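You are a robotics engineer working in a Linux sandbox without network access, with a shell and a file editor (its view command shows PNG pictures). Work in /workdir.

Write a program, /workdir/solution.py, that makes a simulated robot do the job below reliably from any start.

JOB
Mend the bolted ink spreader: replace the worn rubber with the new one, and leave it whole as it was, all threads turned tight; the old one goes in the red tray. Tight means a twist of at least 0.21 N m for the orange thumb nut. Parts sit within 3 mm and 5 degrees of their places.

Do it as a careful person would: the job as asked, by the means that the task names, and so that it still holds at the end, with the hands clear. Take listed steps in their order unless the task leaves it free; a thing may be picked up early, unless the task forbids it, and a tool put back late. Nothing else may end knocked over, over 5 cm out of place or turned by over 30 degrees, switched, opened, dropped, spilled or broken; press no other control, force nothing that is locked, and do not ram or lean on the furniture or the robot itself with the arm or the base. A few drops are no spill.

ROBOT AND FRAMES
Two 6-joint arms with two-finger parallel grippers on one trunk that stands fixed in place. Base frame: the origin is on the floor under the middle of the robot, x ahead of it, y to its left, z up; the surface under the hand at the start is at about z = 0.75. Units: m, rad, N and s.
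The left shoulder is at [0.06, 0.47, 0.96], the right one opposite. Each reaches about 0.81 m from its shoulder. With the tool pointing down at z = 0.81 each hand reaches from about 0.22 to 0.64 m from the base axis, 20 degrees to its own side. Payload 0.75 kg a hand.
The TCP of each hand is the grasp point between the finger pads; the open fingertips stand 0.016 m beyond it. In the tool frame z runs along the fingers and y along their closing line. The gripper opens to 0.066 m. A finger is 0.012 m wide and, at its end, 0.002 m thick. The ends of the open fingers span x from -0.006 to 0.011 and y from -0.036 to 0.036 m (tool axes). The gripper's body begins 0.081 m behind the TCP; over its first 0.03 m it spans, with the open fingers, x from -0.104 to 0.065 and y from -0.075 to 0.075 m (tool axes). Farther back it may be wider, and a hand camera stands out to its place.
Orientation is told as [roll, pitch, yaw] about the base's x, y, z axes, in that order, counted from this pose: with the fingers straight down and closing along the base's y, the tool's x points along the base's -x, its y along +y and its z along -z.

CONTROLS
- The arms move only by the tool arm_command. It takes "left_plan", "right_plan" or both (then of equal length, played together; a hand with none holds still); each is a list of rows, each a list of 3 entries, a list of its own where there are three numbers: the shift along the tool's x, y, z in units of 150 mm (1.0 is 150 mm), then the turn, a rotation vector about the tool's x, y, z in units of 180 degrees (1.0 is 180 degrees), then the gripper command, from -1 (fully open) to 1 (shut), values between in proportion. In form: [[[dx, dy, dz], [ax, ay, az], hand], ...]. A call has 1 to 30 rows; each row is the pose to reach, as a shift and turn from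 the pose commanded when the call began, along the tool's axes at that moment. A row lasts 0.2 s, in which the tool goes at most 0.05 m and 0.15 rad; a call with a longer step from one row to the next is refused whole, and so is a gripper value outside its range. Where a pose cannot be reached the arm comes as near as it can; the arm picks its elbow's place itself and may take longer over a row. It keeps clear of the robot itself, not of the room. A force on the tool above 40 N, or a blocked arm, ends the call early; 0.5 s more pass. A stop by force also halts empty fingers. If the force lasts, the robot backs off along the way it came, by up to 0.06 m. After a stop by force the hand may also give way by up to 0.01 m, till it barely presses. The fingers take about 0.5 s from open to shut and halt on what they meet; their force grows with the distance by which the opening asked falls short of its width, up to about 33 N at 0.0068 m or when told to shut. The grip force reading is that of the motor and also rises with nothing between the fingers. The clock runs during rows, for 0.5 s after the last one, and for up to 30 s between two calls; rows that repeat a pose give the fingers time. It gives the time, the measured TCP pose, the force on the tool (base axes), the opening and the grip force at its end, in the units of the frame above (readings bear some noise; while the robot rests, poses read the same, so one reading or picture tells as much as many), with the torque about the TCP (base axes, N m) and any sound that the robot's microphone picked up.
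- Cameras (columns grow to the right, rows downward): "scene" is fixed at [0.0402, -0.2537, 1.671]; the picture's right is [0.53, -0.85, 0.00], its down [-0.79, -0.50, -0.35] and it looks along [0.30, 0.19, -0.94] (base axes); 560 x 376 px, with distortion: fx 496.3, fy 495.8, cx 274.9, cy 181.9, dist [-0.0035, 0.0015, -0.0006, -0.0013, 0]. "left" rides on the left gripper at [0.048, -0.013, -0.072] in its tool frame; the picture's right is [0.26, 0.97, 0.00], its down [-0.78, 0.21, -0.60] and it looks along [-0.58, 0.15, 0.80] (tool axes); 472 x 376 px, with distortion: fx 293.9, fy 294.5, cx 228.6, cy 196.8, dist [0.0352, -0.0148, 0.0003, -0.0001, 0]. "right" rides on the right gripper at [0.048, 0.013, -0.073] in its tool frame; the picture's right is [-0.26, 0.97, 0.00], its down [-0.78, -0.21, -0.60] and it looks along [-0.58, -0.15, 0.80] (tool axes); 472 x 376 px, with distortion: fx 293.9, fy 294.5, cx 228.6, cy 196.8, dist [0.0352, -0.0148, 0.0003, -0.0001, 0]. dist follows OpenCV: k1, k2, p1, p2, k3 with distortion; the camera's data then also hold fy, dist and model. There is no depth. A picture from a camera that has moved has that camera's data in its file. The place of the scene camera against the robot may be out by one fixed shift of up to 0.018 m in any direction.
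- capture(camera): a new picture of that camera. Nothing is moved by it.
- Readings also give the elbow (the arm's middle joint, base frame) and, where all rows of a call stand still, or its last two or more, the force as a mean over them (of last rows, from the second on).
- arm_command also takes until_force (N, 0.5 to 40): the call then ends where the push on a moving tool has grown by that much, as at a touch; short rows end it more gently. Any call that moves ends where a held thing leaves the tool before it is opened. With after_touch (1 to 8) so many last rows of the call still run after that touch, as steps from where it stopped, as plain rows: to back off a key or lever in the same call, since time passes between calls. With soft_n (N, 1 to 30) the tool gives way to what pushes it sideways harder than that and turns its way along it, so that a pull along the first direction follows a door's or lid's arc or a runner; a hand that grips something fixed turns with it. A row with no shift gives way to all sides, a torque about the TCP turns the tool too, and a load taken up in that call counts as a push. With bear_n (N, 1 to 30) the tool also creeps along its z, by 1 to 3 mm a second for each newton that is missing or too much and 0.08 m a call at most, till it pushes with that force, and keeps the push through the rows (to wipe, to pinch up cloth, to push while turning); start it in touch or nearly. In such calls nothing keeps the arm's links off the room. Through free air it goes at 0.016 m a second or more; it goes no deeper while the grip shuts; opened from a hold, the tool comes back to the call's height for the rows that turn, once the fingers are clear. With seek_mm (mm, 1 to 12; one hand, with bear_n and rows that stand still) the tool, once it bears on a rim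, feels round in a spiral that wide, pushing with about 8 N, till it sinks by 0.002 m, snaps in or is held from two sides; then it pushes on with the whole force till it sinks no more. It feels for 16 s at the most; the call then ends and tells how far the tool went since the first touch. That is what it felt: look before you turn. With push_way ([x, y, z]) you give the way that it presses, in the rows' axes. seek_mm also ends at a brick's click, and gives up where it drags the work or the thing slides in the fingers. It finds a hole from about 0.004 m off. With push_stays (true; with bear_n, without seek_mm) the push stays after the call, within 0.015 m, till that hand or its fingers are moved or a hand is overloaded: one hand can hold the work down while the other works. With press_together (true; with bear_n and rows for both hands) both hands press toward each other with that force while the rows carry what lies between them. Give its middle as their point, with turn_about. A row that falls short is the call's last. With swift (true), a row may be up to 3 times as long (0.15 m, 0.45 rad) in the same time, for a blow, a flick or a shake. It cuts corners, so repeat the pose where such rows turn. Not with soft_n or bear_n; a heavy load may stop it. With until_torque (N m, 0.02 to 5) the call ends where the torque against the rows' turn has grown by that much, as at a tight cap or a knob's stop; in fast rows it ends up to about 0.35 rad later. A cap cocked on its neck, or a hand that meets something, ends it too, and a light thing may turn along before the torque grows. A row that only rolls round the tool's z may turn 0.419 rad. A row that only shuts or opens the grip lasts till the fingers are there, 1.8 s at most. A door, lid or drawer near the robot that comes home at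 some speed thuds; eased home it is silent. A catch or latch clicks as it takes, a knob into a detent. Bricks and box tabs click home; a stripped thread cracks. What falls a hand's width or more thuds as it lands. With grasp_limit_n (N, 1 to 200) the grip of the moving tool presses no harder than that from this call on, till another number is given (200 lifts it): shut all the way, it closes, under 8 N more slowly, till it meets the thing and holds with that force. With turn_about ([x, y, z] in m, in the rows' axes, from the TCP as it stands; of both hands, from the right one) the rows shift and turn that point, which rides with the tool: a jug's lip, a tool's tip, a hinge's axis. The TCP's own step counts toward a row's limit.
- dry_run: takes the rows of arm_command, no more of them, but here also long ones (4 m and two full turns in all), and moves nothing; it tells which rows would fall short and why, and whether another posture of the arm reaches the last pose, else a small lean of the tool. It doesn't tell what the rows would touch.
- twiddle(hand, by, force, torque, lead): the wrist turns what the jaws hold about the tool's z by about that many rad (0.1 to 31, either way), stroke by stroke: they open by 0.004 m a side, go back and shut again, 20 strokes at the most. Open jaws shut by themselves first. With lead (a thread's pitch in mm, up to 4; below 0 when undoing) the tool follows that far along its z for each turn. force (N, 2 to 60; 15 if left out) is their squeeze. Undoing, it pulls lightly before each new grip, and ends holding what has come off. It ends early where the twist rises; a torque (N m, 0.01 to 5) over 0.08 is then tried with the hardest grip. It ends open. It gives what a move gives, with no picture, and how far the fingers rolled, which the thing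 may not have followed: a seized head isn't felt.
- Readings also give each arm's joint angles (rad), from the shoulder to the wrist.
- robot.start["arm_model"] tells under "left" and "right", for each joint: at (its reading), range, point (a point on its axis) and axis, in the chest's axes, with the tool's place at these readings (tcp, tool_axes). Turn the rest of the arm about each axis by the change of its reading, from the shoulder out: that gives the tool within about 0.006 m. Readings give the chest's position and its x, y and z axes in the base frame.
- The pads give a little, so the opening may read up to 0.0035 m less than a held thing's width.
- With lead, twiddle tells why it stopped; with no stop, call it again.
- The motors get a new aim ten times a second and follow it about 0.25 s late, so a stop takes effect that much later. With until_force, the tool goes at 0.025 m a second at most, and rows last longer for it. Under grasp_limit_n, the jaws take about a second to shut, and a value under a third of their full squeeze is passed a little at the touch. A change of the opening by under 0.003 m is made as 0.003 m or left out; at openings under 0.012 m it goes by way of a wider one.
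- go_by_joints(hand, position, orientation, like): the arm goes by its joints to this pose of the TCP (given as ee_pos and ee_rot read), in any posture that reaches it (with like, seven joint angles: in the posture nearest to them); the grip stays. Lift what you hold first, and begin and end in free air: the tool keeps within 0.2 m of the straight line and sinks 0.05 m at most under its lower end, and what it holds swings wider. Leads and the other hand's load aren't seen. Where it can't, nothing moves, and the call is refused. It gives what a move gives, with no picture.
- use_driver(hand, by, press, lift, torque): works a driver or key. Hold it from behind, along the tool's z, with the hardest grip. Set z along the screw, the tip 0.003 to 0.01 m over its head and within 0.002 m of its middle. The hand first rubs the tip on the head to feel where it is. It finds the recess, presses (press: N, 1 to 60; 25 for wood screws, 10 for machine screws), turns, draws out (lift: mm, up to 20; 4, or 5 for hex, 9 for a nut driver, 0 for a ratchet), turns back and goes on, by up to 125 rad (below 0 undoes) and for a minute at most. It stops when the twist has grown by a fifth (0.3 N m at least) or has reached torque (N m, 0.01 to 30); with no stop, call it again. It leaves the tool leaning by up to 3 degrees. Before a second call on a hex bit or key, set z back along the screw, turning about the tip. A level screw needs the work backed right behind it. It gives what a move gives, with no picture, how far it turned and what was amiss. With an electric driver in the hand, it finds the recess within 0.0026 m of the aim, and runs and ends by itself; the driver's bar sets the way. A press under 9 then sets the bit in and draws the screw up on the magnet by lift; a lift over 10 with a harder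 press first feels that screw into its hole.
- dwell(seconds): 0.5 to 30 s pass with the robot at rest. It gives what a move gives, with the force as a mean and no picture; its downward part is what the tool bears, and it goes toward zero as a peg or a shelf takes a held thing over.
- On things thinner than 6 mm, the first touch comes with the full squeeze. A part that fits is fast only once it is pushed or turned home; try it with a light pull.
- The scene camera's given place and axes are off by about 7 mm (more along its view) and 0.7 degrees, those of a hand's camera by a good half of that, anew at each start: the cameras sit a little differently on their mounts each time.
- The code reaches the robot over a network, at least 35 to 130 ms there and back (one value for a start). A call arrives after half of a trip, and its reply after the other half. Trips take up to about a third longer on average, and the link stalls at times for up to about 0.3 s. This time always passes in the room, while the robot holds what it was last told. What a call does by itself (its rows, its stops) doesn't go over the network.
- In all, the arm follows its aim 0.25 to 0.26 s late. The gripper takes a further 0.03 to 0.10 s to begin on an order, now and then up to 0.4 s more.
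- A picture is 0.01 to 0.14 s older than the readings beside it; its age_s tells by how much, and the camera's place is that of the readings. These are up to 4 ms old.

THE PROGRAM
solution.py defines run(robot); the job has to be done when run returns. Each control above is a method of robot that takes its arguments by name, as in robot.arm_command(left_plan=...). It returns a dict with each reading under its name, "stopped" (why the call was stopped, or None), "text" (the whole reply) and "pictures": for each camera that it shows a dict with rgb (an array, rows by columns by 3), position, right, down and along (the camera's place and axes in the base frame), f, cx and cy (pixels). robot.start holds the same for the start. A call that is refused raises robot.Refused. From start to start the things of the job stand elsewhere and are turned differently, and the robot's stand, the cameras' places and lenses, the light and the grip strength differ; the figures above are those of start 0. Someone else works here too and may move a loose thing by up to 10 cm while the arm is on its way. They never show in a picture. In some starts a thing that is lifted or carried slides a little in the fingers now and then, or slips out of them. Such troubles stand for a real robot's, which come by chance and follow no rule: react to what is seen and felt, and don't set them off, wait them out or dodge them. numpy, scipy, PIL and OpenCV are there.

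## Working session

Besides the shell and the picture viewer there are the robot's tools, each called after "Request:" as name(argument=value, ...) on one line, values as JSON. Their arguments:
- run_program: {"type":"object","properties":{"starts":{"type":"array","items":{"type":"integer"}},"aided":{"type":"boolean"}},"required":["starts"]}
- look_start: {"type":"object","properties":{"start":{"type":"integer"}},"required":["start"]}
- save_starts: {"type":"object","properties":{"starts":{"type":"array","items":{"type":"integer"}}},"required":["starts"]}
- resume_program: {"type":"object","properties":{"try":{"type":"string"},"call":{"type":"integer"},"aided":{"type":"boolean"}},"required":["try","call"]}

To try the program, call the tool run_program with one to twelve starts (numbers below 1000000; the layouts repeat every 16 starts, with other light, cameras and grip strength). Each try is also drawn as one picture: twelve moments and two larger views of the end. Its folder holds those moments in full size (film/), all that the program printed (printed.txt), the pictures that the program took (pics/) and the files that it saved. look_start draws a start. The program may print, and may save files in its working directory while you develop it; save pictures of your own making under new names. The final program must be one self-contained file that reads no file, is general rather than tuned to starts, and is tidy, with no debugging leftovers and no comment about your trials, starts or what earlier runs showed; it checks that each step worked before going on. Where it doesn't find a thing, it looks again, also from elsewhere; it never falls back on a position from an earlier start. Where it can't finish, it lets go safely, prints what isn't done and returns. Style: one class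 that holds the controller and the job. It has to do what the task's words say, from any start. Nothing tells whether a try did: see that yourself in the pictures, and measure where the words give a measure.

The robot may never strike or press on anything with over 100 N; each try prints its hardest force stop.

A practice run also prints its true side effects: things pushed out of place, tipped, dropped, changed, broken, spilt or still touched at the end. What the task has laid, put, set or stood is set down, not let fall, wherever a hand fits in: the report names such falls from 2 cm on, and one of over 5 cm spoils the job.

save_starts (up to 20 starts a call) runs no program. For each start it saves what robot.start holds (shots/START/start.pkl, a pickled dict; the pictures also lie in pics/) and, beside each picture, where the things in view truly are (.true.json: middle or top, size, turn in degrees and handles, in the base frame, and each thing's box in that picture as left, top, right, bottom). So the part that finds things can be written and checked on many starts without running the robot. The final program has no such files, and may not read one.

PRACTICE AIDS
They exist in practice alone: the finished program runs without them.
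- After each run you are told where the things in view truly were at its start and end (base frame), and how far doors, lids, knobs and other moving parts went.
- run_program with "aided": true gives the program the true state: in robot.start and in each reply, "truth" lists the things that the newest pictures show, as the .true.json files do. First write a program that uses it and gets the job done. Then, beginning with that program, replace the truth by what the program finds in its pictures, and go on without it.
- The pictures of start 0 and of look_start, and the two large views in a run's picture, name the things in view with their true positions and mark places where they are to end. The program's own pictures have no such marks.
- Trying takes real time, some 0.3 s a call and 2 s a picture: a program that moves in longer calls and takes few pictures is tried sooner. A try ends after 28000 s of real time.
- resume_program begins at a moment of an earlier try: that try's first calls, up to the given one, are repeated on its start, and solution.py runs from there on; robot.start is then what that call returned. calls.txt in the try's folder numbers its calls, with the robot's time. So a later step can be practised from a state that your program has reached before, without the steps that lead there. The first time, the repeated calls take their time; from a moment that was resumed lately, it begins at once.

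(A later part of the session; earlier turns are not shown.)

```bash
cd /workdir; sed -n 1,520p solution.py
```

```text
"""Mend the bolted ink spreader: nut off, bar off, worn rubber to the red tray, new rubber on, bar on, nut tight.

Things are found by laying their edges on the cameras' pictures. Each arm's model is first fitted to views of the
spreader, every part is measured in the hand that holds it, and every step is checked and begun anew after a mishap.
"""
from types import SimpleNamespace

import cv2
import numpy as np
from scipy.optimize import least_squares
from scipy.spatial.transform import Rotation

MM = 0.001


# ---------------------------------------------------------------- geometry

def turn(vector):
    """Rotation matrix of a rotation vector."""
    return cv2.Rodrigues(np.array(vector, float))[0]


def turn_vector(matrix):
    """Rotation vector of a rotation matrix."""
    return Rotation.from_matrix(matrix).as_rotvec()


def pose(axes, place=(0, 0, 0)):
    result = np.eye(4)
    result[:3, :3] = axes
    result[:3, 3] = place
    return result


def shift(x=0.0, y=0.0, z=0.0):
    return pose(np.eye(3), (x, y, z))


def spin(x=0.0, y=0.0, z=0.0):
    return pose(turn((x, y, z)))


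def inverse(frame):
    return pose(frame[:3, :3].T, -frame[:3, :3].T @ frame[:3, 3])


def carry(frame, points):
    return np.asarray(points, float) @ frame[:3, :3].T + frame[:3, 3]


def gap(start, end):
    """Shift and turn from one pose to another, along the axes of the first."""
    step = inverse(start) @ end
    return np.r_[step[:3, 3], turn_vector(step[:3, :3])]


def nudged(frame, step):
    return frame @ pose(turn(step[3:]), step[:3])


def unit(vectors):
    vectors = np.asarray(vectors, float)
    return vectors / np.maximum(np.linalg.norm(vectors, axis=-1, keepdims=True), 1e-12)


def length(vector):
    return float(np.linalg.norm(vector))


def heading(frame):
    """Direction of a frame's x axis, seen from above."""
    return float(np.arctan2(frame[1, 0], frame[0, 0]))


# ---------------------------------------------------------------- pictures

def shading(rgb):
    """A picture's smoothed colours, their gradients and the level of brightness."""
    smooth = cv2.GaussianBlur(rgb, (0, 0), 0.8)
    return dict(smooth=smooth,
                slope_u=cv2.Sobel(smooth, cv2.CV_32F, 1, 0, scale=0.125),
                slope_v=cv2.Sobel(smooth, cv2.CV_32F, 0, 1, scale=0.125),
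                level=cv2.GaussianBlur(rgb.mean(2), (0, 0), 2.0) + 0.25 * float(rgb.mean()))


def make_view(picture):
    """A picture with its lens and its given place."""
    rgb = np.asarray(picture["rgb"], np.float32)[..., :3]
    axes = np.array([picture["right"], picture["down"], picture["along"]], float).T
    return SimpleNamespace(
        **shading(rgb),
        focal=np.array([picture["f"], picture.get("fy", picture["f"])], float),
        middle=np.array([picture["cx"], picture["cy"]], float),
        dist=np.array(picture.get("dist", np.zeros(5)), float),
        size=np.array(rgb.shape[1::-1]),
        camera=pose(Rotation.from_matrix(axes).as_matrix(), picture["position"]),
        covered=np.zeros(rgb.shape[:2], np.uint8), joints=None)


def project(view, points):
    """Pixels of points that are given in the camera's frame."""
    flat = points[..., :2] / np.maximum(points[..., 2:], 3 * MM)
    x, y = flat[..., 0], flat[..., 1]
    k1, k2, p1, p2, k3 = view.dist[:5]
    rr = np.minimum(x * x + y * y, 1.5)
    radial = 1 + rr * (k1 + rr * (k2 + rr * k3))
    bent = np.stack([x * radial + 2 * p1 * x * y + p2 * (rr + 2 * x * x),
                     y * radial + 2 * p2 * x * y + p1 * (rr + 2 * y * y)], -1)
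    return bent * view.focal + view.middle


def in_open_view(view, pixels, border=3):
    """Which pixels lie in the picture and are not covered by the hand or what it holds."""
    inside = ((pixels >= border) & (pixels <= view.size - 1 - border)).all(-1)
    index = np.clip(np.rint(pixels).astype(int), 0, view.size - 1)
    return inside & (view.covered[index[..., 1], index[..., 0]] == 0)


def cover(view, points, margin=3):
    """Mark a convex body, given by points in the camera's frame, as blocking the view."""
    pixels = np.rint(np.clip(project(view, points), -3e4, 3e4)).astype(np.int32)
    hull = cv2.convexHull(pixels)
    cv2.fillConvexPoly(view.covered, hull, 1)
    cv2.polylines(view.covered, [hull], True, 1, 2 * margin)


def sample(image, pixels):
    pixels = np.asarray(pixels, np.float32)
    return cv2.remap(image, pixels[..., 0], pixels[..., 1], cv2.INTER_CUBIC, borderMode=cv2.BORDER_REPLICATE)


def blocked(points, eye, boxes):
    """Which points are hidden from the eye by one of the boxes (x0, x1, y0, y1, z0, z1)."""
    way = eye - points
    way[np.abs(way) < 1e-9] = 1e-9
    hidden = np.zeros(len(points), bool)
    for box in boxes:
        first = (box[0::2] + 0.2 * MM - points) / way
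        second = (box[1::2] - 0.2 * MM - points) / way
        enter, leave = np.minimum(first, second).max(1), np.maximum(first, second).min(1)
        hidden |= (enter < leave) & (leave > 0) & (enter < 1)
    return hidden


def outline(view, shape, place):
    """A shape's unhidden edge points at a place in the camera's frame: points, pixels, normals."""
    eye = inverse(place)[:3, 3]
    edges = np.vstack([shape.edges] + [flanks(post, eye) for post in shape.posts])
    edges = skirt(edges, eye) if shape.plain else edges[~blocked(edges[:, :3], eye, shape.boxes)]
    pixels = project(view, carry(place, edges[:, :3]))
    along = unit(project(view, carry(place, edges[:, :3] + 0.1 * MM * edges[:, 3:6])) - pixels)
    return edges, pixels, np.c_[-along[:, 1], along[:, 0]]


def edge_peaks(view, pixels, normals, reach):
    """Offsets along each normal, and how clear an edge lies at each of them (0 to 1)."""
    offsets = np.arange(-reach - 1, reach + 1.01, 0.5)
    along = np.c_[normals[:, 1], -normals[:, 0]]
    spots = pixels[:, None] + offsets[None, :, None] * normals[:, None]
    slope_u, slope_v = (sum(sample(image, spots + side * along[:, None]) for side in (-1.2, 0, 1.2)) / 3
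                        for image in (view.slope_u, view.slope_v))
    across = np.linalg.norm(slope_u * normals[:, 0, None, None] + slope_v * normals[:, 1, None, None], axis=2)
    skew = np.linalg.norm(slope_u * along[:, 0, None, None] + slope_v * along[:, 1, None, None], axis=2)
    before, here, after = across[:, :-2], across[:, 1:-1], across[:, 2:]
    clear = (across - 1.5 * skew)[:, 1:-1] / sample(view.level, spots[:, 1:-1])
    clear = np.clip((clear - 0.012) / 0.05, 0, 1) ** 0.5 * ((here > before) & (here >= after))
    fine = 0.25 * (after - before) / np.maximum(2 * here - before - after, 1e-6)
    return offsets[1:-1] + np.clip(fine, -0.25, 0.25), clear


def refine(view, shape, place, expected, firmness, reaches=(6, 4, 3, 2, 1.5)):
    """Lay a shape's edges on the picture's; `firmness` weighs the pull toward the expected place.

    The fit's `match` is the part of the edges in open view that was found, its `share` the part of them all.
    """
    for reach in reaches:
        edges, pixels, normals = outline(view, shape, place)
        seen, total = in_open_view(view, pixels), edges[:, 6].sum()
        if seen.sum() < 12:
            return SimpleNamespace(place=place, match=0.0, count=0.0, share=0.0, firmness=firmness)
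        edges, pixels, normals = edges[seen], pixels[seen], normals[seen]
        offsets, clear = edge_peaks(view, pixels, normals, reach)
        effect = np.stack([((project(view, carry(nudged(place, 1e-5 * axis), edges[:, :3])) - pixels)
                            * normals).sum(1) / 1e-5 for axis in np.eye(6)], 1)
        away, step, rows = gap(expected, place), np.zeros(6), np.arange(len(edges))
        for spread in np.array([0.7, 0.5, 0.35, 0.3]) * reach:
            miss = offsets - (effect @ step)[:, None]
            liking = clear * np.exp(-0.5 * (miss / spread) ** 2)
            best = liking.argmax(1)
            weight = liking[rows, best] * edges[:, 6]
            known = effect.T @ (effect * weight[:, None]) / (0.6 + 0.15 * reach) ** 2
            pull = effect.T @ (weight * offsets[rows, best]) / (0.6 + 0.15 * reach) ** 2
            step = np.linalg.solve(known + firmness, pull - firmness @ away)
        place = nudged(place, step)
    hits = (clear * np.exp(-0.5 * (miss / 0.8) ** 2)).max(1) * edges[:, 6]
    return SimpleNamespace(place=place, match=hits.sum() / edges[:, 6].sum(), count=hits.sum(),
                           share=hits.sum() / total, firmness=known + firmness)


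def edge_maps(view):
    """Half-size maps of how clear an edge is, for each of twelve directions of its normal."""
    maps = []
    for angle in np.arange(12) * np.pi / 12:
        c, s = np.float32(np.cos(angle)), np.float32(np.sin(angle))
        across = np.linalg.norm(view.slope_u * c + view.slope_v * s, axis=2)
        skew = np.linalg.norm(view.slope_v * c - view.slope_u * s, axis=2)
        clear = np.clip(((across - 1.5 * skew) / view.level - 0.012) / 0.06, 0, 1)
        maps.append(cv2.GaussianBlur(cv2.dilate(clear, np.ones((3, 3))), (0, 0), 1.2) - 0.25)
    return maps


def tinted(rgb, tint):
    """Which pixels have a tint: hue and its leeway in degrees, least and most saturation."""
    hsv = cv2.cvtColor(np.clip(rgb, 0, 255) / np.float32(255), cv2.COLOR_RGB2HSV)
    hue, leeway, least, most = tint
    return (np.abs((hsv[..., 0] - hue + 180) % 360 - 180) <= leeway) & (hsv[..., 1] >= least) & (hsv[..., 1] <= most)


def silhouettes(view, tint):
    """A view in which nothing is left but the silhouettes of what has a tint."""
    colour = cv2.cvtColor(np.float32([[[tint[0] % 360, 0.8, 200]]]), cv2.COLOR_HSV2RGB)
    rgb = np.where(tinted(view.smooth, tint)[..., None], colour, np.float32(90))
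    return SimpleNamespace(**{**vars(view), **shading(rgb)})


def search(view, shape, guesses, span, keep):
    """Slide each guessed place over the picture by up to `span` pixels; the best few that differ."""
    half = int(span) // 2 + 1
    maps = np.array(edge_maps(view) + [tinted(view.smooth, shape.tint) - np.float32(0.5)]) * (view.covered == 0)
    maps = np.pad(maps[:, ::2, ::2], ((0, 0), (2 * half, 2 * half), (2 * half, 2 * half)))
    found = []
    for place in guesses:
        edges, pixels, normals = outline(view, shape, place)
        layers = np.rint(np.arctan2(normals[:, 1], normals[:, 0]) * 12 / np.pi).astype(int) % 12
        layers = np.r_[layers, np.full(len(shape.spots), 12)]
        weights = np.r_[edges[:, 6], np.full(len(shape.spots), 2.0)].astype(np.float32)
        corners = np.rint(np.vstack([pixels, project(view, carry(place, shape.spots))]) / 2).astype(int) + half
        near = ((corners >= 0) & (corners < np.array(maps.shape[:0:-1]) - 2 * half)).all(1)
        score = np.zeros((2 * half + 1, 2 * half + 1), np.float32)
        for weight, layer, (column, row) in zip(weights[near], layers[near], corners[near]):
            score += weight * maps[layer, row:row + 2 * half + 1, column:column + 2 * half + 1]
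        depth = np.median(carry(place, edges[:, :3])[:, 2])
        for _ in range(2):
            row, column = np.unravel_index(score.argmax(), score.shape)
            slide = 2 * (np.array([column, row]) - half) / view.focal * depth
            found.append((score[row, column], shift(*slide) @ place))
            score[max(row - 3, 0):row + 4, max(column - 3, 0):column + 4] = -1e9
    chosen = []
    for _, place in sorted(found, key=lambda item: -item[0]):
        if all(length(gap(place, other) / ([4 * MM] * 3 + [0.1] * 3)) > 1 for other in chosen):
            chosen.append(place)
        if len(chosen) == keep:
            break
    return chosen


def firm(place, angle):
    """Firmness of a belief that holds to about this distance and angle."""
    return np.diag(1.0 / np.r_[np.broadcast_to(place, 3), np.broadcast_to(angle, 3)] ** 2)


def square_on(view, frame, reach, cell):
    """The picture redrawn square-on to a frame's xy plane, around its origin."""
    count = int(reach / cell)
    x, y = np.meshgrid(np.arange(-count, count + 1), np.arange(count, -count - 1, -1))
    points = carry(inverse(view.camera) @ frame, np.stack([x, y, 0 * x], -1) * cell)
    pixels = project(view, points)
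    eye = carry(inverse(frame), view.camera[:3, 3]) / cell
    flat = make_view(dict(rgb=sample(view.smooth, pixels), position=view.camera[:3, 3], f=max(eye[2], 1.0),
                          right=frame[:3, 0], down=-frame[:3, 1], along=-frame[:3, 2],
                          cx=count + eye[0], cy=count - eye[1]))
    flat.covered = (~in_open_view(view, pixels) | (points[..., 2] < 0.02)).astype(np.uint8)
    return flat


def likely_places(view, shape, frame, doubt, keep):
    """A square-on view, and the likeliest places in it of a shape within `doubt` of a frame."""
    def range_of(limit, step):
        return np.arange(-round(limit / step), round(limit / step) + 1) * step

    radius = shape.radius
    cell = np.clip(radius / 75, 0.6 * MM, 1.5 * MM)
    flat = square_on(view, frame @ shift(z=shape.top), max(doubt[:2]) + radius + 0.01, cell)
    place, distance = inverse(flat.camera) @ frame, length(view.camera[:3, 3] - frame[:3, 3])
    guesses = [place @ shift(z=rise) @ spin(z=yaw) @ spin(x=pitch)
               for rise in range_of(doubt[2], 4 * cell * distance / radius)
               for yaw in range_of(min(doubt[5], shape.headings / 2), min(6 * cell / radius, 0.13))
               for pitch in range_of(doubt[3], 15 * cell / radius)]
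    return flat, search(flat, shape, guesses, max(doubt[:2]) / cell, keep)


def best_of(fits):
    return max((fit for fit in fits if fit), key=lambda fit: fit.count * fit.match, default=None)


def fit_near(view, shape, frame, doubt):
    """The shape's pose within `doubt` (shifts and turns along its axes) of a frame; None if it is not there."""
    doubt = np.r_[doubt[:5], max(doubt[5], 5 * MM / shape.radius)]
    least_match, least_share = (0.55, 0.15) if doubt[1] < 0.01 else (0.68, 0.3)
    least_match, least_tint = (0.8, 0.9) if shape.plain else (least_match, 0.5)
    flat, places = likely_places(view, shape, frame, doubt, 5)
    firmness, fits = firm(doubt[:3] / 2, doubt[3:] / 2), []
    for place in places:
        place = refine(flat, shape, place, inverse(flat.camera) @ frame, firmness, (6, 4, 3)).place
        fit = refine(view, shape, inverse(view.camera) @ flat.camera @ place, inverse(view.camera) @ frame, firmness)
        spots = project(view, carry(fit.place, shape.spots))
        spots = spots[in_open_view(view, spots)]
        fit.frame, fit.joints = view.camera @ fit.place, view.joints
        fit.tint = tinted(sample(view.smooth, spots[None]), shape.tint).mean() if len(spots) else 0.0
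        pinned = fit.firmness.diagonal()[:2].min() > (3.2 * MM) ** -2
        if (fit.match > least_match and fit.tint > least_tint and fit.share > least_share and pinned
                and np.all(np.abs(gap(frame, fit.frame)) < 2 * doubt)):
            fits.append(fit)
    return best_of(fits)


def fit_wide(view, shape, frame, doubt):
    """As fit_near, for a shape anywhere within 17 cm of a level frame and turned any way."""
    flat, places = likely_places(view, shape, frame, np.array([0.17, 0.17, 0, 0, 0, np.pi]), 6)
    return best_of(fit_near(view, shape, flat.camera @ place, doubt) for place in places)

# ---------------------------------------------------------------- shapes (sizes in mm)

def line(start, end, step=3.0, weight=1.0):
    """Edge points along a straight edge: place, direction, weight."""
    start, end = np.array(start, float), np.array(end, float)
    count = max(2, int(round(length(end - start) / step)))
    places = start + ((np.arange(count) + 0.5) / count)[:, None] * (end - start)
    return np.c_[places * MM, np.tile(unit(end - start), (count, 1)), np.full(count, weight)]


def ring(x, y, z, radius, count=14, weight=1.0, lobe=0.0):
    """Edge points round a circle, which may bear eight lobes."""
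    angle = np.arange(count)[:, None] * 2 * np.pi / count + [0, 1e-3]
    reach = radius + lobe * np.cos(8 * angle)
    places = np.stack([x + reach * np.cos(angle), y + reach * np.sin(angle), np.full(angle.shape, z)], -1)
    return np.c_[places[:, 0] * MM, unit(places[:, 1] - places[:, 0]), np.full(count, weight)]


def rim(x0, x1, y0, y1, z, step=3.0, weight=1.0):
    return np.vstack([line((x0, y, z), (x1, y, z), 0.67 * step, weight) for y in (y0, y1)]
                     + [line((x, y0, z), (x, y1, z), step, weight) for x in (x0, x1)])


def flanks(post, eye):
    """The two lines that bound an upright post (x, y, radius, bottom, top) as the eye sees it."""
    x, y, radius, bottom, top = post
    dx, dy = radius * unit(eye[:2] / MM - (x, y))
    return np.vstack([line((x - side * dy, y + side * dx, bottom), (x - side * dy, y + side * dx, top), 1.5)
                      for side in (1, -1)])


def skirt(edges, eye):
    """The silhouette of a box with this rim: where the eye sees a wall from outside, it is that wall's foot."""
    outward = np.sign(edges[:, :2]) * (edges[:, 3:5] == 0)
    outside = ((eye[:2] - edges[:, :2]) * outward).sum(1) > 0
    edges[outside, 2] = 2 * MM
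    return edges


def patch(xs, ys, z):
    """A grid of points on a level face."""
    return np.array([(x, y, z) for x in xs for y in ys], float)


def shape_of(edges, boxes=(), posts=(), spots=(), marks=(), tint=None, top=0, headings=2 * np.pi, plain=False):
    """A thing's looks: edges, boxes that hide them, posts, spots of one tint, and marks to keep in view.

    It is searched for over a span of headings. A plain thing is known by the silhouette of its tint alone.
    """
    edges = np.vstack(edges)
    return SimpleNamespace(edges=edges, boxes=np.array(boxes, float).reshape(-1, 6) * MM, posts=posts,
                           spots=np.array(spots, float).reshape(-1, 3) * MM, marks=np.array(marks, float) * MM,
                           tint=tint or (0, 180, 0, 1), top=top * MM, headings=headings, plain=plain,
                           radius=np.linalg.norm(edges[:, :2], axis=1).max())


def finger_shape(width):
    """The edges of both fingertips in the tool's frame."""
    edges = []
    for side in (1, -1):
        y = width / 2 / MM
        edges += [line((8.85, side * y, 16), (-1, side * y, 16), 1.2),
                  line((-1, side * y, 16), (-17.3, side * (y + 4.5), -29), 3.0),
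                  line((8.85, side * (y + 2), 16), (13.6, side * (y + 12.3), -8), 1.9)]
    return shape_of(edges)


def finger_bodies(width):
    """Points on the outside of each finger, in the tool's frame."""
    y = width / 2 / MM
    return [np.array([(x, side * (y + out), 16 - up) for up in (0, 10, 24, 45, 70)
                      for x in (-1 - 0.37 * up, 8.85 + 0.22 * up) for out in (0.08 * up, 2 + 0.45 * up)]) * MM
            for side in (1, -1)]


GREEN, OCHRE, ORANGE, RED = (125, 45, 0.18, 1), (36, 26, 0.18, 1), (20, 16, 0.33, 1), (3, 13, 0.28, 1)
STEEL = (0, 180, 0, 0.35)
PINS = (-48, 48)
STUD_TOP = 54.5 * MM
NUT_HOME, NUT_FREE = 44 * MM, 49.3 * MM  # the nut's underside when screwed down, and when it only stands on the stud


def slab_shape(width, height, holes_at, tint, headings):
    """The bar or a rubber: 140 mm along y, with three holes."""
    half = width / 2
    return shape_of([rim(-half, half, -70, 70, height)]
                    + [ring(holes_at, y, height, 3.75, weight=2) for y in (0,) + PINS],
                    [(-half, half, -70, 70, 0, height)],
                    spots=patch(np.linspace(4 - half, half - 4, 4), (-62, -36, -24, -12, 12, 24, 36, 62), height),
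                    marks=patch((-half, 0, half), (-70, -35, 0, 35, 70), height),
                    tint=tint, top=height, headings=headings)


def squeezed(rubber, width):
    """A rubber's shape as a grip narrows it."""
    return SimpleNamespace(**{**vars(rubber), "edges": rubber.edges * np.r_[width / 0.046, np.ones(6)]})


def nut_shape():
    return shape_of([ring(0, 0, z, 13.45, 48, lobe=0.6) for z in (4, 16)] + [ring(0, 0, 16, 3.3, weight=2)],
                    [(-x, x, -y, y, 0, 15.9) for x, y in ((12.2, 4), (4, 12.2), (9.4, 9.4))],
                    spots=patch((-8, -5, 5, 8), (-7, -2, 2, 7), 16), marks=patch((-20, 0, 20), (-20, 0, 20), 16),
                    tint=ORANGE, top=16, headings=np.pi / 4)


def tray_shape():
    return shape_of([line((-81, y, 28), (81, y, 28), 4) for y in (-60, 60)]
                    + [line((x, -46, 28), (x, 46, 28), 4) for x in (-95, 95)],
                    spots=np.vstack([patch(np.linspace(-80, 80, 13), (-54, 54), 28),
                                     patch((-89, 89), np.linspace(-42, 42, 7), 28)]),
                    marks=np.vstack([patch((-80, -40, 0, 40, 80), (-60, 60), 28), patch((-95, 95), (-45, 0, 45), 28)]),
                    tint=RED, top=28, headings=np.pi, plain=True)


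def spreader_shape(layers):
    """The handle with this many of rubber, bar and nut on it; the origin is on the table under the stud."""
    top = (25, 34, 44, 44)[layers]
    edges = [line((-14 if layers == 0 else 12, y, 25), (35, y, 25), 2) for y in (-70, 70)]
    edges += [ring(0, y, 46.3, 1.6, 10) for y in PINS]
    edges += [ring(0, 0, 54.4, 1.9, 10) if layers < 3 else ring(0, 0, 60, 3.3, weight=2)]
    edges += [rim(-34, 12, -70, 70, 34) if layers == 1 else line((-34, -70, 34), (-34, 70, 34)) if layers
              else line((-13.8, -70, 25), (-13.8, 70, 25))]
    if layers > 1:
        edges += [rim(-12, 12, -70, 70, 44)] + [ring(0, y, 44, 3.8) for y in PINS]
        edges += [line((-34, y, 34), (-12, y, 34), 2) for y in (-70, 70)]
    boxes = [(37, 75, -69, 69, 25, 40), (-34, 12, -70, 70, 25, 34), (-12, 12, -70, 70, 34, 44),
             (-14, 14, -14, 14, 44, 59.9)]
    posts = [(0, y, 2.95, top + 1, 43) for y in PINS if layers < 2] + [(0, 0, 2.95, top + 1, 52)] * (layers < 3)
    marks = [patch((-4, 4), (-4, 4), 54), patch((-4, 4), (-4, 4), top), patch((-4, 4), PINS, 46),
             patch((-4, 4), PINS, top), patch((-12, 12, 30), (-70, 70), top)]
    spots = [patch((46, 56, 66), np.linspace(-60, 60, 8), 41), patch((25,), np.linspace(-60, 60, 8), 25)]
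    return shape_of(edges, boxes[:layers + 1], posts, np.vstack(spots), np.vstack(marks), OCHRE, top, np.pi)


JIG_SOLIDS = ([(-50, 90, -100, 100, 0, 12), (-22, 84, -78, 78, 0, 24), (36, 76, -70, 70, 0, 41), (-8, 8, -8, 8, 0, 58)]
              + [(-8, 8, y - 8, y + 8, 0, 50) for y in PINS])
TRAY_SOLIDS = [(-95, 95, y, y + 10, 0, 29) for y in (-62, 52)] + [(x, x + 10, -60, 60, 0, 29) for x in (-97, 87)]


def make_thing(name, shape, size=(0, 0, 0), tips=1.5, opening=66, sway=(3, 8, 8, 250, 60, 50), solids=None):
    """A thing of the job: its size, the fingertips' height and opening at it, and how far it may sway in them."""
    half = np.array(size) / 2
    solids = np.array(solids or [(-half[0], half[0], -half[1], half[1], 0, size[2])]) * MM
    return SimpleNamespace(name=name, shape=shape, frame=None, sure=False, width=size[0] * MM, tips=tips * MM,
                           opening=opening * MM, sway=np.array(sway) * MM, solids=solids, failed=[], rest=None,
                           corners=np.vstack([patch(half[0] * np.array([-1, 1]), half[1] * np.array([-1, 1]), z)
                                              for z in (0, size[2])]) * MM)


def finger_sweep(part):
    """Points in the room that the fingers pass through as they close on a part, in the tool's frame."""
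    return np.array([(x, side * y, 16 - up) for side in (1, -1) for up in (0, 8, 16, 24, 32)
                     for x in np.linspace(-1 - 0.37 * up, 8.85 + 0.22 * up, 4)
                     for y in np.linspace(part.width / 2 / MM, part.opening / 2 / MM + 2 + 0.45 * up, 4)]) * MM


def intrusion(points, thing):
    """How deep the deepest of the points lies in a thing."""
    local = carry(inverse(thing.frame), points)[:, None]
    return max(0.0, np.minimum(local - thing.solids[:, 0::2], thing.solids[:, 1::2] - local).min(2).max())


def make_goal(base, places, leeway, limit=np.inf):
    """Places on a base where a part may end, the leeway (mm and mrad) and the dearest grip allowed."""
    return SimpleNamespace(base=base, places=places, leeway=np.array(leeway) * MM, limit=limit)


def turns_of(place, count):
    """The places in which a part of this symmetry lies alike."""
    return [place @ spin(z=2 * np.pi * i / count) for i in range(count)]


# ---------------------------------------------------------------- arm model

TABLE = 0.75
DOWNWARD = pose(np.diag([-1.0, 1.0, -1.0]))                 # the tool at roll, pitch and yaw zero
BENCH = shift(0.36, 0, TABLE)                               # the middle of the bench in front of the robot
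RAMP_SLACK = np.array([3.0, 4.0, 6.5, 2.5, 3.5, 2.5]) * MM  # half the dead band of each joint in a ramp, rad
STEP_SLACK = np.array([2.0, 3.0, 3.0, 1.5, 0.5, 1.5]) * MM  # the same in a single short step
REACH_SLACK = np.array([0, 21.0, 0, 0, 0, 0]) * MM          # its growth with each metre of reach


def make_arm(start, side):
    """Kinematics and state of one arm."""
    model = start["arm_model"][side]
    used = [i for i, axis in enumerate(model["axis"]) if length(axis) > 0.5]
    chest = pose(Rotation.from_matrix(np.array(start["chest axes"]).T).as_matrix(), start["chest position"])
    return SimpleNamespace(
        side=side, used=used,
        at=np.array(model["at"])[used],
        limits=np.array(model["range"])[used],
        axes=unit(np.array(model["axis"])[used] @ chest[:3, :3].T),
        points=carry(chest, np.array(model["point"])[used]),
        rest=chest @ pose(Rotation.from_matrix(np.array(model["tool_axes"]).T).as_matrix(), model["tcp"]),
        handed=np.sign(np.dot(model["axis"][used[-1]], model["tool_axes"][2])),
        base=inverse(BENCH), offsets=np.zeros(6), grip=-1.0, fingers=None, mount=None, view=None,
        held=None, hold=None, goal=None, misses=0)
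```

```bash
cd /workdir; sed -n 520,1000p solution.py
```

```text
def forward(arm, joints, base=np.eye(4)):
    """The tool's pose at these joint angles, and its Jacobian."""
    frame, axes, points = base, [], []
    for axis, point, angle in zip(arm.axes, arm.points, joints - arm.at):
        axes.append(frame[:3, :3] @ axis)
        points.append(frame[:3, :3] @ point + frame[:3, 3])
        rotation = turn(axis * angle)
        frame = frame @ pose(rotation, point - rotation @ point)
    frame = frame @ arm.rest
    return frame, np.vstack([np.cross(axes, frame[:3, 3] - np.array(points)).T, np.array(axes).T])


def true_forward(arm, joints):
    """As forward, in the spreader's frame and with the offsets of the joints' readings allowed for."""
    return forward(arm, joints + arm.offsets, arm.base)


def base_gap(start, end):
    """Shift and turn from one pose to another, along the room's axes."""
    return np.r_[end[:3, 3] - start[:3, 3], turn_vector(end[:3, :3] @ start[:3, :3].T)]


def solve_joints(arm, target, joints):
    """Joint readings near the given ones that put the tool at the target; None if there are none."""
    joints = joints.copy()
    for _ in range(40):
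        frame, jacobian = true_forward(arm, joints)
        error = base_gap(frame, target)
        if length(error) < 2e-5:
            return joints
        step = np.linalg.solve(jacobian.T @ jacobian + 1e-5 * np.eye(6), jacobian.T @ error)
        joints += step * min(1.0, 0.4 / np.abs(step).max())
        joints[2] = max(joints[2], arm.limits[2, 0])
    return None


def wrapped(angle):
    return (angle + np.pi) % (2 * np.pi) - np.pi


def hand_pose(x, y, z, yaw):
    """The tool pointing straight down."""
    return shift(x, y, z) @ spin(z=yaw) @ DOWNWARD


def levelled(frame, height=0.0):
    return shift(*frame[:2, 3], height) @ spin(z=heading(frame))


def shoulder_span(arm, point):
    """How far a point lies from the arm's shoulder."""
    return length(point - carry(arm.base, arm.points[1]))


def within_reach(arm, target):
    """Whether a pose of the tool is reached with some room to spare in every joint."""
    if shoulder_span(arm, carry(target, (0, 0, -0.2))) > 0.61:
        return False
    joints = solve_joints(arm, target, np.array([0.6, 0.4, 1.6, 0.0, 1.2, 0.0]))
    if joints is None:
        return False
    joints[5] = wrapped(joints[5])
    spare = np.minimum(joints - arm.limits[:, 0], arm.limits[:, 1] - joints)
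    return bool(np.all(spare > [0.1, 0.06, 0.45, 0.1, 0.1, 0.15]))


def over_bench(arm, target):
    """Whether a pose is over the middle of the bench, and not cramped against the robot."""
    x, y, _ = carry(inverse(arm.base), target[:3, 3])
    return abs(target[1, 3]) < 0.42 and abs(y) < 0.48 and x > 0.23 and length((x, y) - arm.points[1, :2]) > 0.23


def leaflet_overlap(target):
    """How far the hand would reach into the room kept for the leaflet that leans behind the jig."""
    body = [(-104, 0, -81), (65, 0, -81), (0, 75, -81), (0, -75, -81), (-70, 55, -81), (-70, -55, -81),
            (50, 55, -81), (50, -55, -81), (0, 40, 16), (0, -40, 16)]
    x, y, z = carry(target, np.array(body) * MM).T
    return max(0.0, np.minimum(x - 0.095 - 0.36 * z, 0.24 - np.abs(y + 0.03)).max())


def calibrate(arm, sightings):
    """Fit joint offsets, camera mount and base to sightings of the spreader; returns the worst misfit."""
    first = true_forward(arm, sightings[0].joints)[0] @ arm.mount @ sightings[0].place
    play = np.linalg.inv(firm(0.3 * MM, 0.002))
    roots = [np.linalg.cholesky(np.linalg.inv(np.linalg.inv(fit.firmness) + play)).T for fit in sightings]
    finger_root = np.linalg.cholesky(arm.fingers.firmness).T
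    table = arm.base[2, 3] + TABLE

    def misfit(guess):
        mount, thing = inverse(nudged(arm.fingers.place, guess[6:12])), nudged(first, guess[12:])
        parts = [root @ gap(fit.place, inverse(forward(arm, fit.joints + guess[:6], arm.base)[0] @ mount) @ thing)
                 for fit, root in zip(sightings, roots)]
        return np.concatenate(parts + [guess[:6] / [0.02, 0.02, 0.02, 0.05, 0.05, 0.05], finger_root @ guess[6:12],
                                       thing[2, :2] / 0.002, [(thing[2, 3] - table) / (4 * MM)]])

    result = least_squares(misfit, np.r_[arm.offsets, np.zeros(12)], x_scale=0.01, loss="soft_l1", f_scale=2.0)
    thing = nudged(first, result.x[12:])
    arm.offsets, arm.mount = result.x[:6], inverse(nudged(arm.fingers.place, result.x[6:12]))
    arm.base = inverse(levelled(thing, thing[2, 3])) @ arm.base
    return np.abs(result.fun).max()


# ---------------------------------------------------------------- the job

CLEAR = 0.068                                                 # height that passes over everything at the jig
CLOSE = np.array([6 * MM, 6 * MM, 5 * MM, 0.02, 0.02, 0.05])  # doubts about a thing's pose
NEAR = np.array([0.012, 0.012, 0.012, 0.12, 0.1, 0.12])
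LOOSE = np.array([0.015, 0.015, 0.02, 0.25, 0.3, 0.12])
LEVEL = np.array([1, 1, 4 * MM, 0.02, 0.02, 1])
IN_JIG = np.array([5 * MM, 5 * MM, 2 * MM, 0.012, 0.012, 0.04])
SEATED = np.array([3.5 * MM, 3.5 * MM, 3 * MM, 0.04, 0.06, 0.045])
BENCH_FRONT = -0.17
BENCH_SPOTS = [(0.0, 0.0), (0.0, 0.25), (0.0, -0.25), (0.0, 0.45), (0.0, -0.45)]
WELL_SEEN = 0.48
SWING = 2.75                                                  # the wrist's roll to either side in a stroke
PITCH = 1 * MM
SNUG, TIGHT = 0.1, 0.4                                        # torque readings, N m; they include the wrist's friction


class Trouble(Exception):
    """A step did not work."""


class SpreaderRepair:
    """Arm control, perception and the job. Poses are in the spreader's frame: x away from the robot, z up."""

    def __init__(self, robot):
        self.robot = robot
        self.readings = dict(robot.start)
        self.arms = {side: make_arm(robot.start, side) for side in ("left", "right")}
        self.main = self.working = None
        self.spreader = make_thing("spreader", spreader_shape(3), solids=JIG_SOLIDS)
        self.handle = make_thing("handle", None, (40, 140, 16), 6, 52)
        self.tray = make_thing("red tray", tray_shape(), solids=TRAY_SOLIDS)
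        self.nut = make_thing("thumb nut", nut_shape(), (27, 27, 16), 3, 44, (3, 6, 8, 100, 100, 400))
        self.bar = make_thing("clamp bar", slab_shape(24, 10, 0, STEEL, np.pi), (24, 140, 10), opening=40)
        self.worn, self.new = (make_thing(name, slab_shape(46, 9, 11, tint, 2 * np.pi), (46, 140, 9), opening=62)
                               for name, tint in (("worn rubber", OCHRE), ("new rubber", GREEN)))

    # ------------------------------------------------------------ readings

    def call(self, control, **arguments):
        reply = getattr(self.robot, control)(**arguments)
        self.readings.update(reply)
        return reply

    def reading(self, arm, name):
        return np.array(self.readings[f"{arm.side}_{name}"], float)

    def width(self, arm):
        return float(self.reading(arm, "grip_width"))

    def read_pose(self, arm):
        axes = Rotation.from_euler("xyz", self.reading(arm, "ee_rot")).as_matrix()
        return pose(axes @ DOWNWARD[:3, :3], self.reading(arm, "ee_pos"))

    def joints(self, arm):
        """The joint readings, sharpened by the pose reading."""
        joints = self.reading(arm, "joint angles")[arm.used]
        frame, jacobian = forward(arm, joints)
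        weights = 1 / np.repeat([0.2 * MM, 0.6 * MM], 3)
        matrix = np.vstack([jacobian * weights[:, None], np.eye(6) / (0.6 * MM)])
        error = np.r_[base_gap(frame, self.read_pose(arm)) * weights, np.zeros(6)]
        return joints + np.linalg.lstsq(matrix, error, rcond=None)[0]

    def tool(self, arm):
        return true_forward(arm, self.joints(arm))[0]

    def twist(self, arm):
        """The torque against tightening."""
        return float(self.reading(arm, "torque")[2])

    def wrist(self, arm):
        """The wrist's roll about the tool's z."""
        return arm.handed * self.joints(arm)[5]

    # ------------------------------------------------------------ motion

    def command(self, arm, steps, **options):
        """Play steps (shift and turn along the tool's axes) from the pose last commanded."""
        rows = [[(step[:3] / 0.15).tolist(), (step[3:] / np.pi).tolist(), arm.grip] for step in steps]
        stopped = self.call("arm_command", **{f"{arm.side}_plan": rows}, **options)["stopped"]
        if stopped and "until_torque" not in options:
            raise Trouble(f"the {arm.side} arm was stopped: {stopped}")
        return stopped

    def path_to(self, arm, target, stride):
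        """Joint readings along a straight line to the target, the wrist turning the way that it can."""
        joints, start = self.joints(arm), self.tool(arm)
        end = solve_joints(arm, target, joints)
        if end is None:
            raise Trouble(f"a place is out of the {arm.side} arm's reach")
        roll = arm.handed * (wrapped(end[5]) - joints[5])
        way = base_gap(start, target @ spin(z=-roll))
        count = int(max(1, np.ceil(length(way[:3]) / stride), np.ceil((length(way[3:]) + abs(roll)) / 0.12)))
        path = []
        for part in np.arange(1, count + 1) / count:
            between = pose(turn(part * way[3:]) @ start[:3, :3], start[:3, 3] + part * way[:3]) @ spin(z=part * roll)
            joints = solve_joints(arm, between, joints)
            if joints is None:
                raise Trouble(f"a path leaves the {arm.side} arm's reach")
            path.append(joints)
        return path

    def follow(self, arm, path):
        """Lead the joints through a path, each a dead band ahead of where it is to be, then ease off."""
        last = self.joints(arm)
        origin, aims = forward(arm, last)[0], []
        reach = length((forward(arm, path[-1])[0][:3, 3] - arm.points[1])[:2])
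        slack = (RAMP_SLACK if len(path) > 2 else STEP_SLACK) + reach * REACH_SLACK
        for joints in path:
            aims.append(joints + slack * np.clip((joints - last) * len(path) / (1.5 * MM), -1, 1))
            last = joints
        aims += [aims[-1], aims[-1], path[-1]]
        self.command(arm, [gap(origin, forward(arm, aim)[0]) for aim in aims])

    def move(self, arm, target, stride=0.03):
        for _ in range(5):
            path = self.path_to(arm, target, stride)
            self.follow(arm, path[:24])
            if len(path) <= 24:
                return

    def settle(self, arm, target, aside=0.6 * MM, height=1.2 * MM, tries=6):
        """Inch onto a target, leaving small errors to the light joints; gives up if something is in the way."""
        scale, pressed = np.array([aside, aside, height, 0.012, 0.012, 0.007]), 0.0
        for attempt in range(tries):
            joints = self.joints(arm)
            frame, jacobian = true_forward(arm, joints)
            error = base_gap(frame, target) / scale
            pressed += error[2] * height
            if length(error[:2]) < 1 and np.abs(error[2:]).max() < 1 or attempt and pressed < -0.012:
                return
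            matrix = np.vstack([jacobian / scale[:, None], np.diag([1, 2, 1, 0.5, 0.5, 0.3]) / 0.03])
            step = np.linalg.lstsq(matrix, np.r_[error, np.zeros(6)], rcond=None)[0]
            self.follow(arm, [joints + 0.8 * step * min(1.0, 0.03 / np.abs(step).max())])

    def creep(self, arm, target, way):
        """Go along a way to the target in short steps that mend sideways errors; stops where it is blocked."""
        left = count = int(max(1, round(length(way) / (3.5 * MM))))
        halts, lagging = 4 * (way[2] < 0), False
        while left:
            joints = self.joints(arm)
            frame, jacobian = true_forward(arm, joints)
            step = 0.6 * base_gap(frame, shift(*-way * left / count) @ target)
            lagged, lagging = lagging, step[2] < -0.6 * 5.5 * MM
            if lagged and lagging:
                return
            if lagging:
                step[2] = -2 * MM
            elif halts and count - left < 3 and length(step[:2]) > 0.6 * 1.1 * MM:
                step[2], halts = max(step[2], 0), halts - 1
            else:
                step[:3], left = step[:3] + way / count, left - 1
            self.follow(arm, [joints + np.linalg.solve(jacobian, step)])

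    def roll(self, arm, angle, pace=0.41, **options):
        """Turn the wrist alone."""
        count = max(1, int(np.ceil(abs(angle) / pace)))
        return self.command(arm, [np.r_[np.zeros(5), angle * (i + 1) / count] for i in range(count)], **options)

    def open_to(self, arm, width):
        arm.held, arm.grip = None, float(np.clip(1 - 2 * width / 0.066, -1, 1))
        self.command(arm, [np.zeros(6)] * 3)

    def shut(self, arm, force=200):
        arm.grip = 1.0
        self.command(arm, [np.zeros(6)] * 3, grasp_limit_n=force)

    def raised(self, arm, target, height=CLEAR):
        """The target, lifted as far as needed for the fingertips and their load to be at this height."""
        points = np.array([(0, 0.033, 0.016), (0, -0.033, 0.016)])
        if arm.held:
            points = np.vstack([points, carry(arm.hold, arm.held.corners)])
        return shift(z=max(0.0, height - carry(target, points)[:, 2].min())) @ target

    def draw_off(self, arm):
        """If the held part is on the posts, draw it up off them.

        The hand bears a little away from the robot: a handle dragged up that way falls back into its jig.
        """
        x, y, z = (inverse(self.spreader.frame) @ self.tool(arm) @ arm.hold)[:3, 3]
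        if abs(x + 5 * MM) < 0.012 and abs(y) < 8 * MM and z < STUD_TOP:
            way = self.spreader.frame[:3, 2] * (STUD_TOP + 2 * MM - z)
            self.creep(arm, shift(*way) @ shift(x=1 * MM) @ self.tool(arm), way)

    def rise(self, arm):
        """Go straight up till the hand and its load clear the bench."""
        if arm.held:
            self.draw_off(arm)
        target = self.raised(arm, self.tool(arm))
        for _ in range(3):
            if target[2, 3] - self.tool(arm)[2, 3] > 4 * MM:
                self.move(arm, shift(z=2 * MM) @ target, 8 * MM if arm.held else 0.015)

    def travel(self, arm, target):
        """Go over the top of things to above the target, the other arm out of the way."""
        if self.working is not arm:
            self.park(self.other(arm))
            self.working = arm
        self.rise(arm)
        self.move(arm, self.raised(arm, target))

    def other(self, arm):
        return self.arms["right" if arm.side == "left" else "left"]

    def park(self, arm):
        sign = 1 if arm.side == "left" else -1
        self.rise(arm)
        self.move(arm, arm.base @ hand_pose(0.3, 0.44 * sign, TABLE + 0.24, -0.5 * sign), 0.04)

    # ------------------------------------------------------------ looking

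    def view_of(self, arm, picture):
        """A hand camera's picture, with the camera's true place and the fingers masked out."""
        view = make_view(picture)
        if arm.fingers is None or arm.fingers.match < 0.85 and not arm.held:
            given, shape = inverse(view.camera) @ self.read_pose(arm), finger_shape(self.width(arm))
            guesses = search(view, shape, [shift(z=depth * MM) @ given for depth in (-6, 0, 6)], 40, 5)
            fit = max((refine(view, shape, guess, given, firm(4 * MM, 0.005)) for guess in guesses),
                      key=lambda found: found.match)
            if arm.fingers is None or fit.match > arm.fingers.match:
                arm.fingers, arm.mount = fit, inverse(fit.place)
        view.joints, view.camera, arm.view = self.joints(arm), self.tool(arm) @ arm.mount, view
        for body in finger_bodies(self.width(arm)):
            cover(view, carry(inverse(arm.mount), body))
        return view

    def look(self, arm):
        """Take a picture; what the hand holds is measured in it and then masked out."""
        view = self.view_of(arm, self.call("capture", camera=arm.side)["pictures"][arm.side])
        if arm.held:
            shape = arm.held.shape
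            if arm.held is self.worn or arm.held is self.new:
                shape = squeezed(shape, self.width(arm) + 0.6 * MM)
            view.held = fit_near(view, shape, self.tool(arm) @ arm.hold, arm.held.sway)
            if view.held:
                arm.hold = arm.mount @ view.held.place
            cover(view, carry(inverse(arm.mount) @ arm.hold, arm.held.corners))
        return view

    def sight(self, thing, view, doubt, around=None):
        """Find a thing in a view: where it was, or else anywhere round a spot."""
        fit, most = None, np.inf
        if thing is self.tray:
            view, most = silhouettes(view, RED), LEVEL
        if thing.frame is not None:
            fit = (fit_near(view, thing.shape, thing.frame, np.minimum(doubt, most))
                   or doubt[0] > CLOSE[0] and fit_near(view, thing.shape, thing.frame, CLOSE))
        if around is not None and not (fit and fit.match > 0.85):
            heights = (0.0,) if thing is self.spreader or thing is self.tray else (0.008, 0.035)
            fit = best_of([fit] + [fit_wide(view, thing.shape, shift(*around, height), np.minimum(LOOSE, most))
                                   for height in heights])
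        if fit and -0.04 < fit.frame[2, 3] < 0.07 and fit.frame[0, 3] > BENCH_FRONT + thing.shape.radius / 2:
            thing.frame, thing.sure = levelled(fit.frame) if thing is self.tray else fit.frame, True
            return fit
        return None

    def best_view(self, arm, marks, choices, used):
        """Of (cost, pose) choices, a reachable one that shows the marks and differs from those used."""
        here = self.tool(arm)

        def cost(choice):
            price, target = choice
            seen = in_open_view(arm.view, project(arm.view, carry(inverse(target @ arm.mount), marks))).mean()
            alike = sum(np.exp(-length(gap(other, target) / ([0.08] * 3 + [0.9] * 3)) ** 2) for other in used)
            return (price - 6 * seen + 4 * alike + 100 * leaflet_overlap(target)
                    + 0.1 * length(gap(here, target)[3:]))

        return next((target for _, target in sorted(choices, key=cost)
                     if leaflet_overlap(target) < 0.01 and over_bench(arm, target) and within_reach(arm, target)), None)

    def viewpoint(self, arm, marks, height, used):
        """A pose for the empty hand to look at these marks from."""
        choices = [(8 * (abs(back - 0.02) + rise),
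                    shift(*marks.mean(0)) @ hand_pose(0, 0, height + rise, yaw) @ shift(x=back))
                   for yaw in np.arange(24) * np.pi / 12 for back in (0.0, 0.03, 0.07, 0.12, 0.16, 0.2)
                   for rise in (0.0, 0.03, 0.06)]
        return self.best_view(arm, marks, choices, used)

    def look_round(self, thing, spot, used):
        """Look for a thing round a spot, with the nearer hand that can; returns the share of it that is seen."""
        marks = np.r_[spot, 0.015] + patch((-80, 0, 80), (-80, 0, 80), 0) * MM
        for arm in sorted(self.arms.values(), key=lambda arm: shoulder_span(arm, marks[4])):
            target = self.viewpoint(arm, marks, 0.13, used)
            if target is not None:
                used.append(target)
                self.travel(arm, target)
                fit = self.sight(thing, self.look(arm), LOOSE, spot)
                return fit.share if fit else 0.0
        return 0.0

    def seek(self, thing):
        """Look for a thing where it was, then round about, then all over the bench; a glimpse gets a second look."""
        spots = BENCH_SPOTS + [(-0.1, y) for y in (0.0, 0.15, -0.15, 0.3, -0.3)]
        if thing.frame is not None:
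            steps = [(0, 0), (0, 0), (0, 0.11), (0, -0.11), (-0.09, 0), (0.09, 0)]
            spots = [thing.frame[:2, 3] + step for step in steps] + spots
        used = []
        for spot in spots:
            share = self.look_round(thing, spot, used)
            if 0 < share < WELL_SEEN:
                share = self.look_round(thing, thing.frame[:2, 3], used)
            thing.sure = share >= WELL_SEEN
            if thing.sure:
                return
        raise Trouble(f"the {thing.name} is nowhere to be seen")

    def survey(self):
        """Rough places of the spreader, the tray and the new rubber, from the first pictures."""
        pictures = self.robot.start["pictures"]
        views = [self.view_of(arm, pictures[side]) for side, arm in self.arms.items()] + [make_view(pictures["scene"])]
        views[2].camera = inverse(BENCH) @ views[2].camera
        reds = [silhouettes(view, RED) for view in views]
        for thing, height, sources in ((self.spreader, 0.0, views), (self.tray, 0.0, reds), (self.new, 0.012, views)):
            fits = (fit_wide(view, thing.shape, shift(x + 0.05, y, height), LOOSE)
                    for x, y in BENCH_SPOTS[:3] for view in sources)
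            thing.frame = next((fit.frame for fit in fits if fit and fit.match > 0.82 and fit.share > WELL_SEEN), None)
        self.spreader.sure = self.spreader.frame is not None

    def take_bearings(self, arm):
        """Look at the spreader from several sides and fit the arm's model to what is seen."""
        used, sightings = [], []
        for _ in range(7):
            target = self.viewpoint(arm, carry(self.spreader.frame, self.spreader.shape.marks), 0.085, used)
            if target is None:
                break
            used.append(target)
            self.travel(arm, target)
            fit = self.sight(self.spreader, self.look(arm), LOOSE, self.spreader.frame[:2, 3])
            if fit and fit.match > 0.75:
                sightings.append(fit)
                before = arm.base
                misfit = calibrate(arm, sightings)
                self.spreader.frame, used = np.eye(4), [arm.base @ inverse(before) @ target for target in used]
                if len(sightings) >= 3 and misfit < 6:
                    return
                if misfit >= 6:
                    sightings.pop(0)
        self.spreader.sure = False
        raise Trouble(f"the {arm.side} hand gets no good view of the spreader")

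    def find_bearings(self):
        """Make the spreader the origin for both arms; the one nearer to it does most of the work."""
        if not self.spreader.sure:
            self.seek(self.spreader)
        origin = inverse(levelled(self.spreader.frame))
        for thing in (self.spreader, self.tray, self.new):
            if thing.frame is not None:
                thing.frame = origin @ (levelled(thing.frame) if thing is self.tray else thing.frame)
        for arm in self.arms.values():
            arm.base = origin @ arm.base
        self.main, helper = sorted(self.arms.values(), key=lambda arm: shoulder_span(arm, np.zeros(3)))
        self.take_bearings(helper)
        self.take_bearings(self.main)
        self.set_out()

    # ------------------------------------------------------------ handling

    def grips(self, part):
        """Ways to hold a part where it lies, as (cost, the tool's pose in the part's frame)."""
        if part is self.nut:
            ways = [(0.0, hand_pose(0, 0, part.tips + 0.016, yaw)) for yaw in np.arange(8) * np.pi / 4]
        else:
            ways = [(abs(along) / 0.02 + abs(lean) / 0.15,
                     shift(y=along, z=part.tips + 5 * MM * abs(lean)) @ spin(x=lean)
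                     @ hand_pose(0, 0, 0.016, yaw) @ shift(x=-3 * MM))
                    for yaw in (np.pi / 2, -np.pi / 2) for along in np.arange(-4, 5) * 0.01
                    for lean in np.arange(-3, 4) * 0.12]
        others = [thing for thing in (self.spreader, self.tray, self.nut, self.bar, self.worn, self.new)
                  if thing is not part and thing.frame is not None]
        sweep = finger_sweep(part)
        return [(price + max(intrusion(carry(part.frame @ grip, sweep), thing) for thing in others) / MM, grip)
                for price, grip in ways]

    def plan(self, part, goal):
        """The handiest arm and grip to take a part to a goal in one go; None if there is none."""
        choices = []
        for price, grip in self.grips(part):
            start = part.frame @ grip
```

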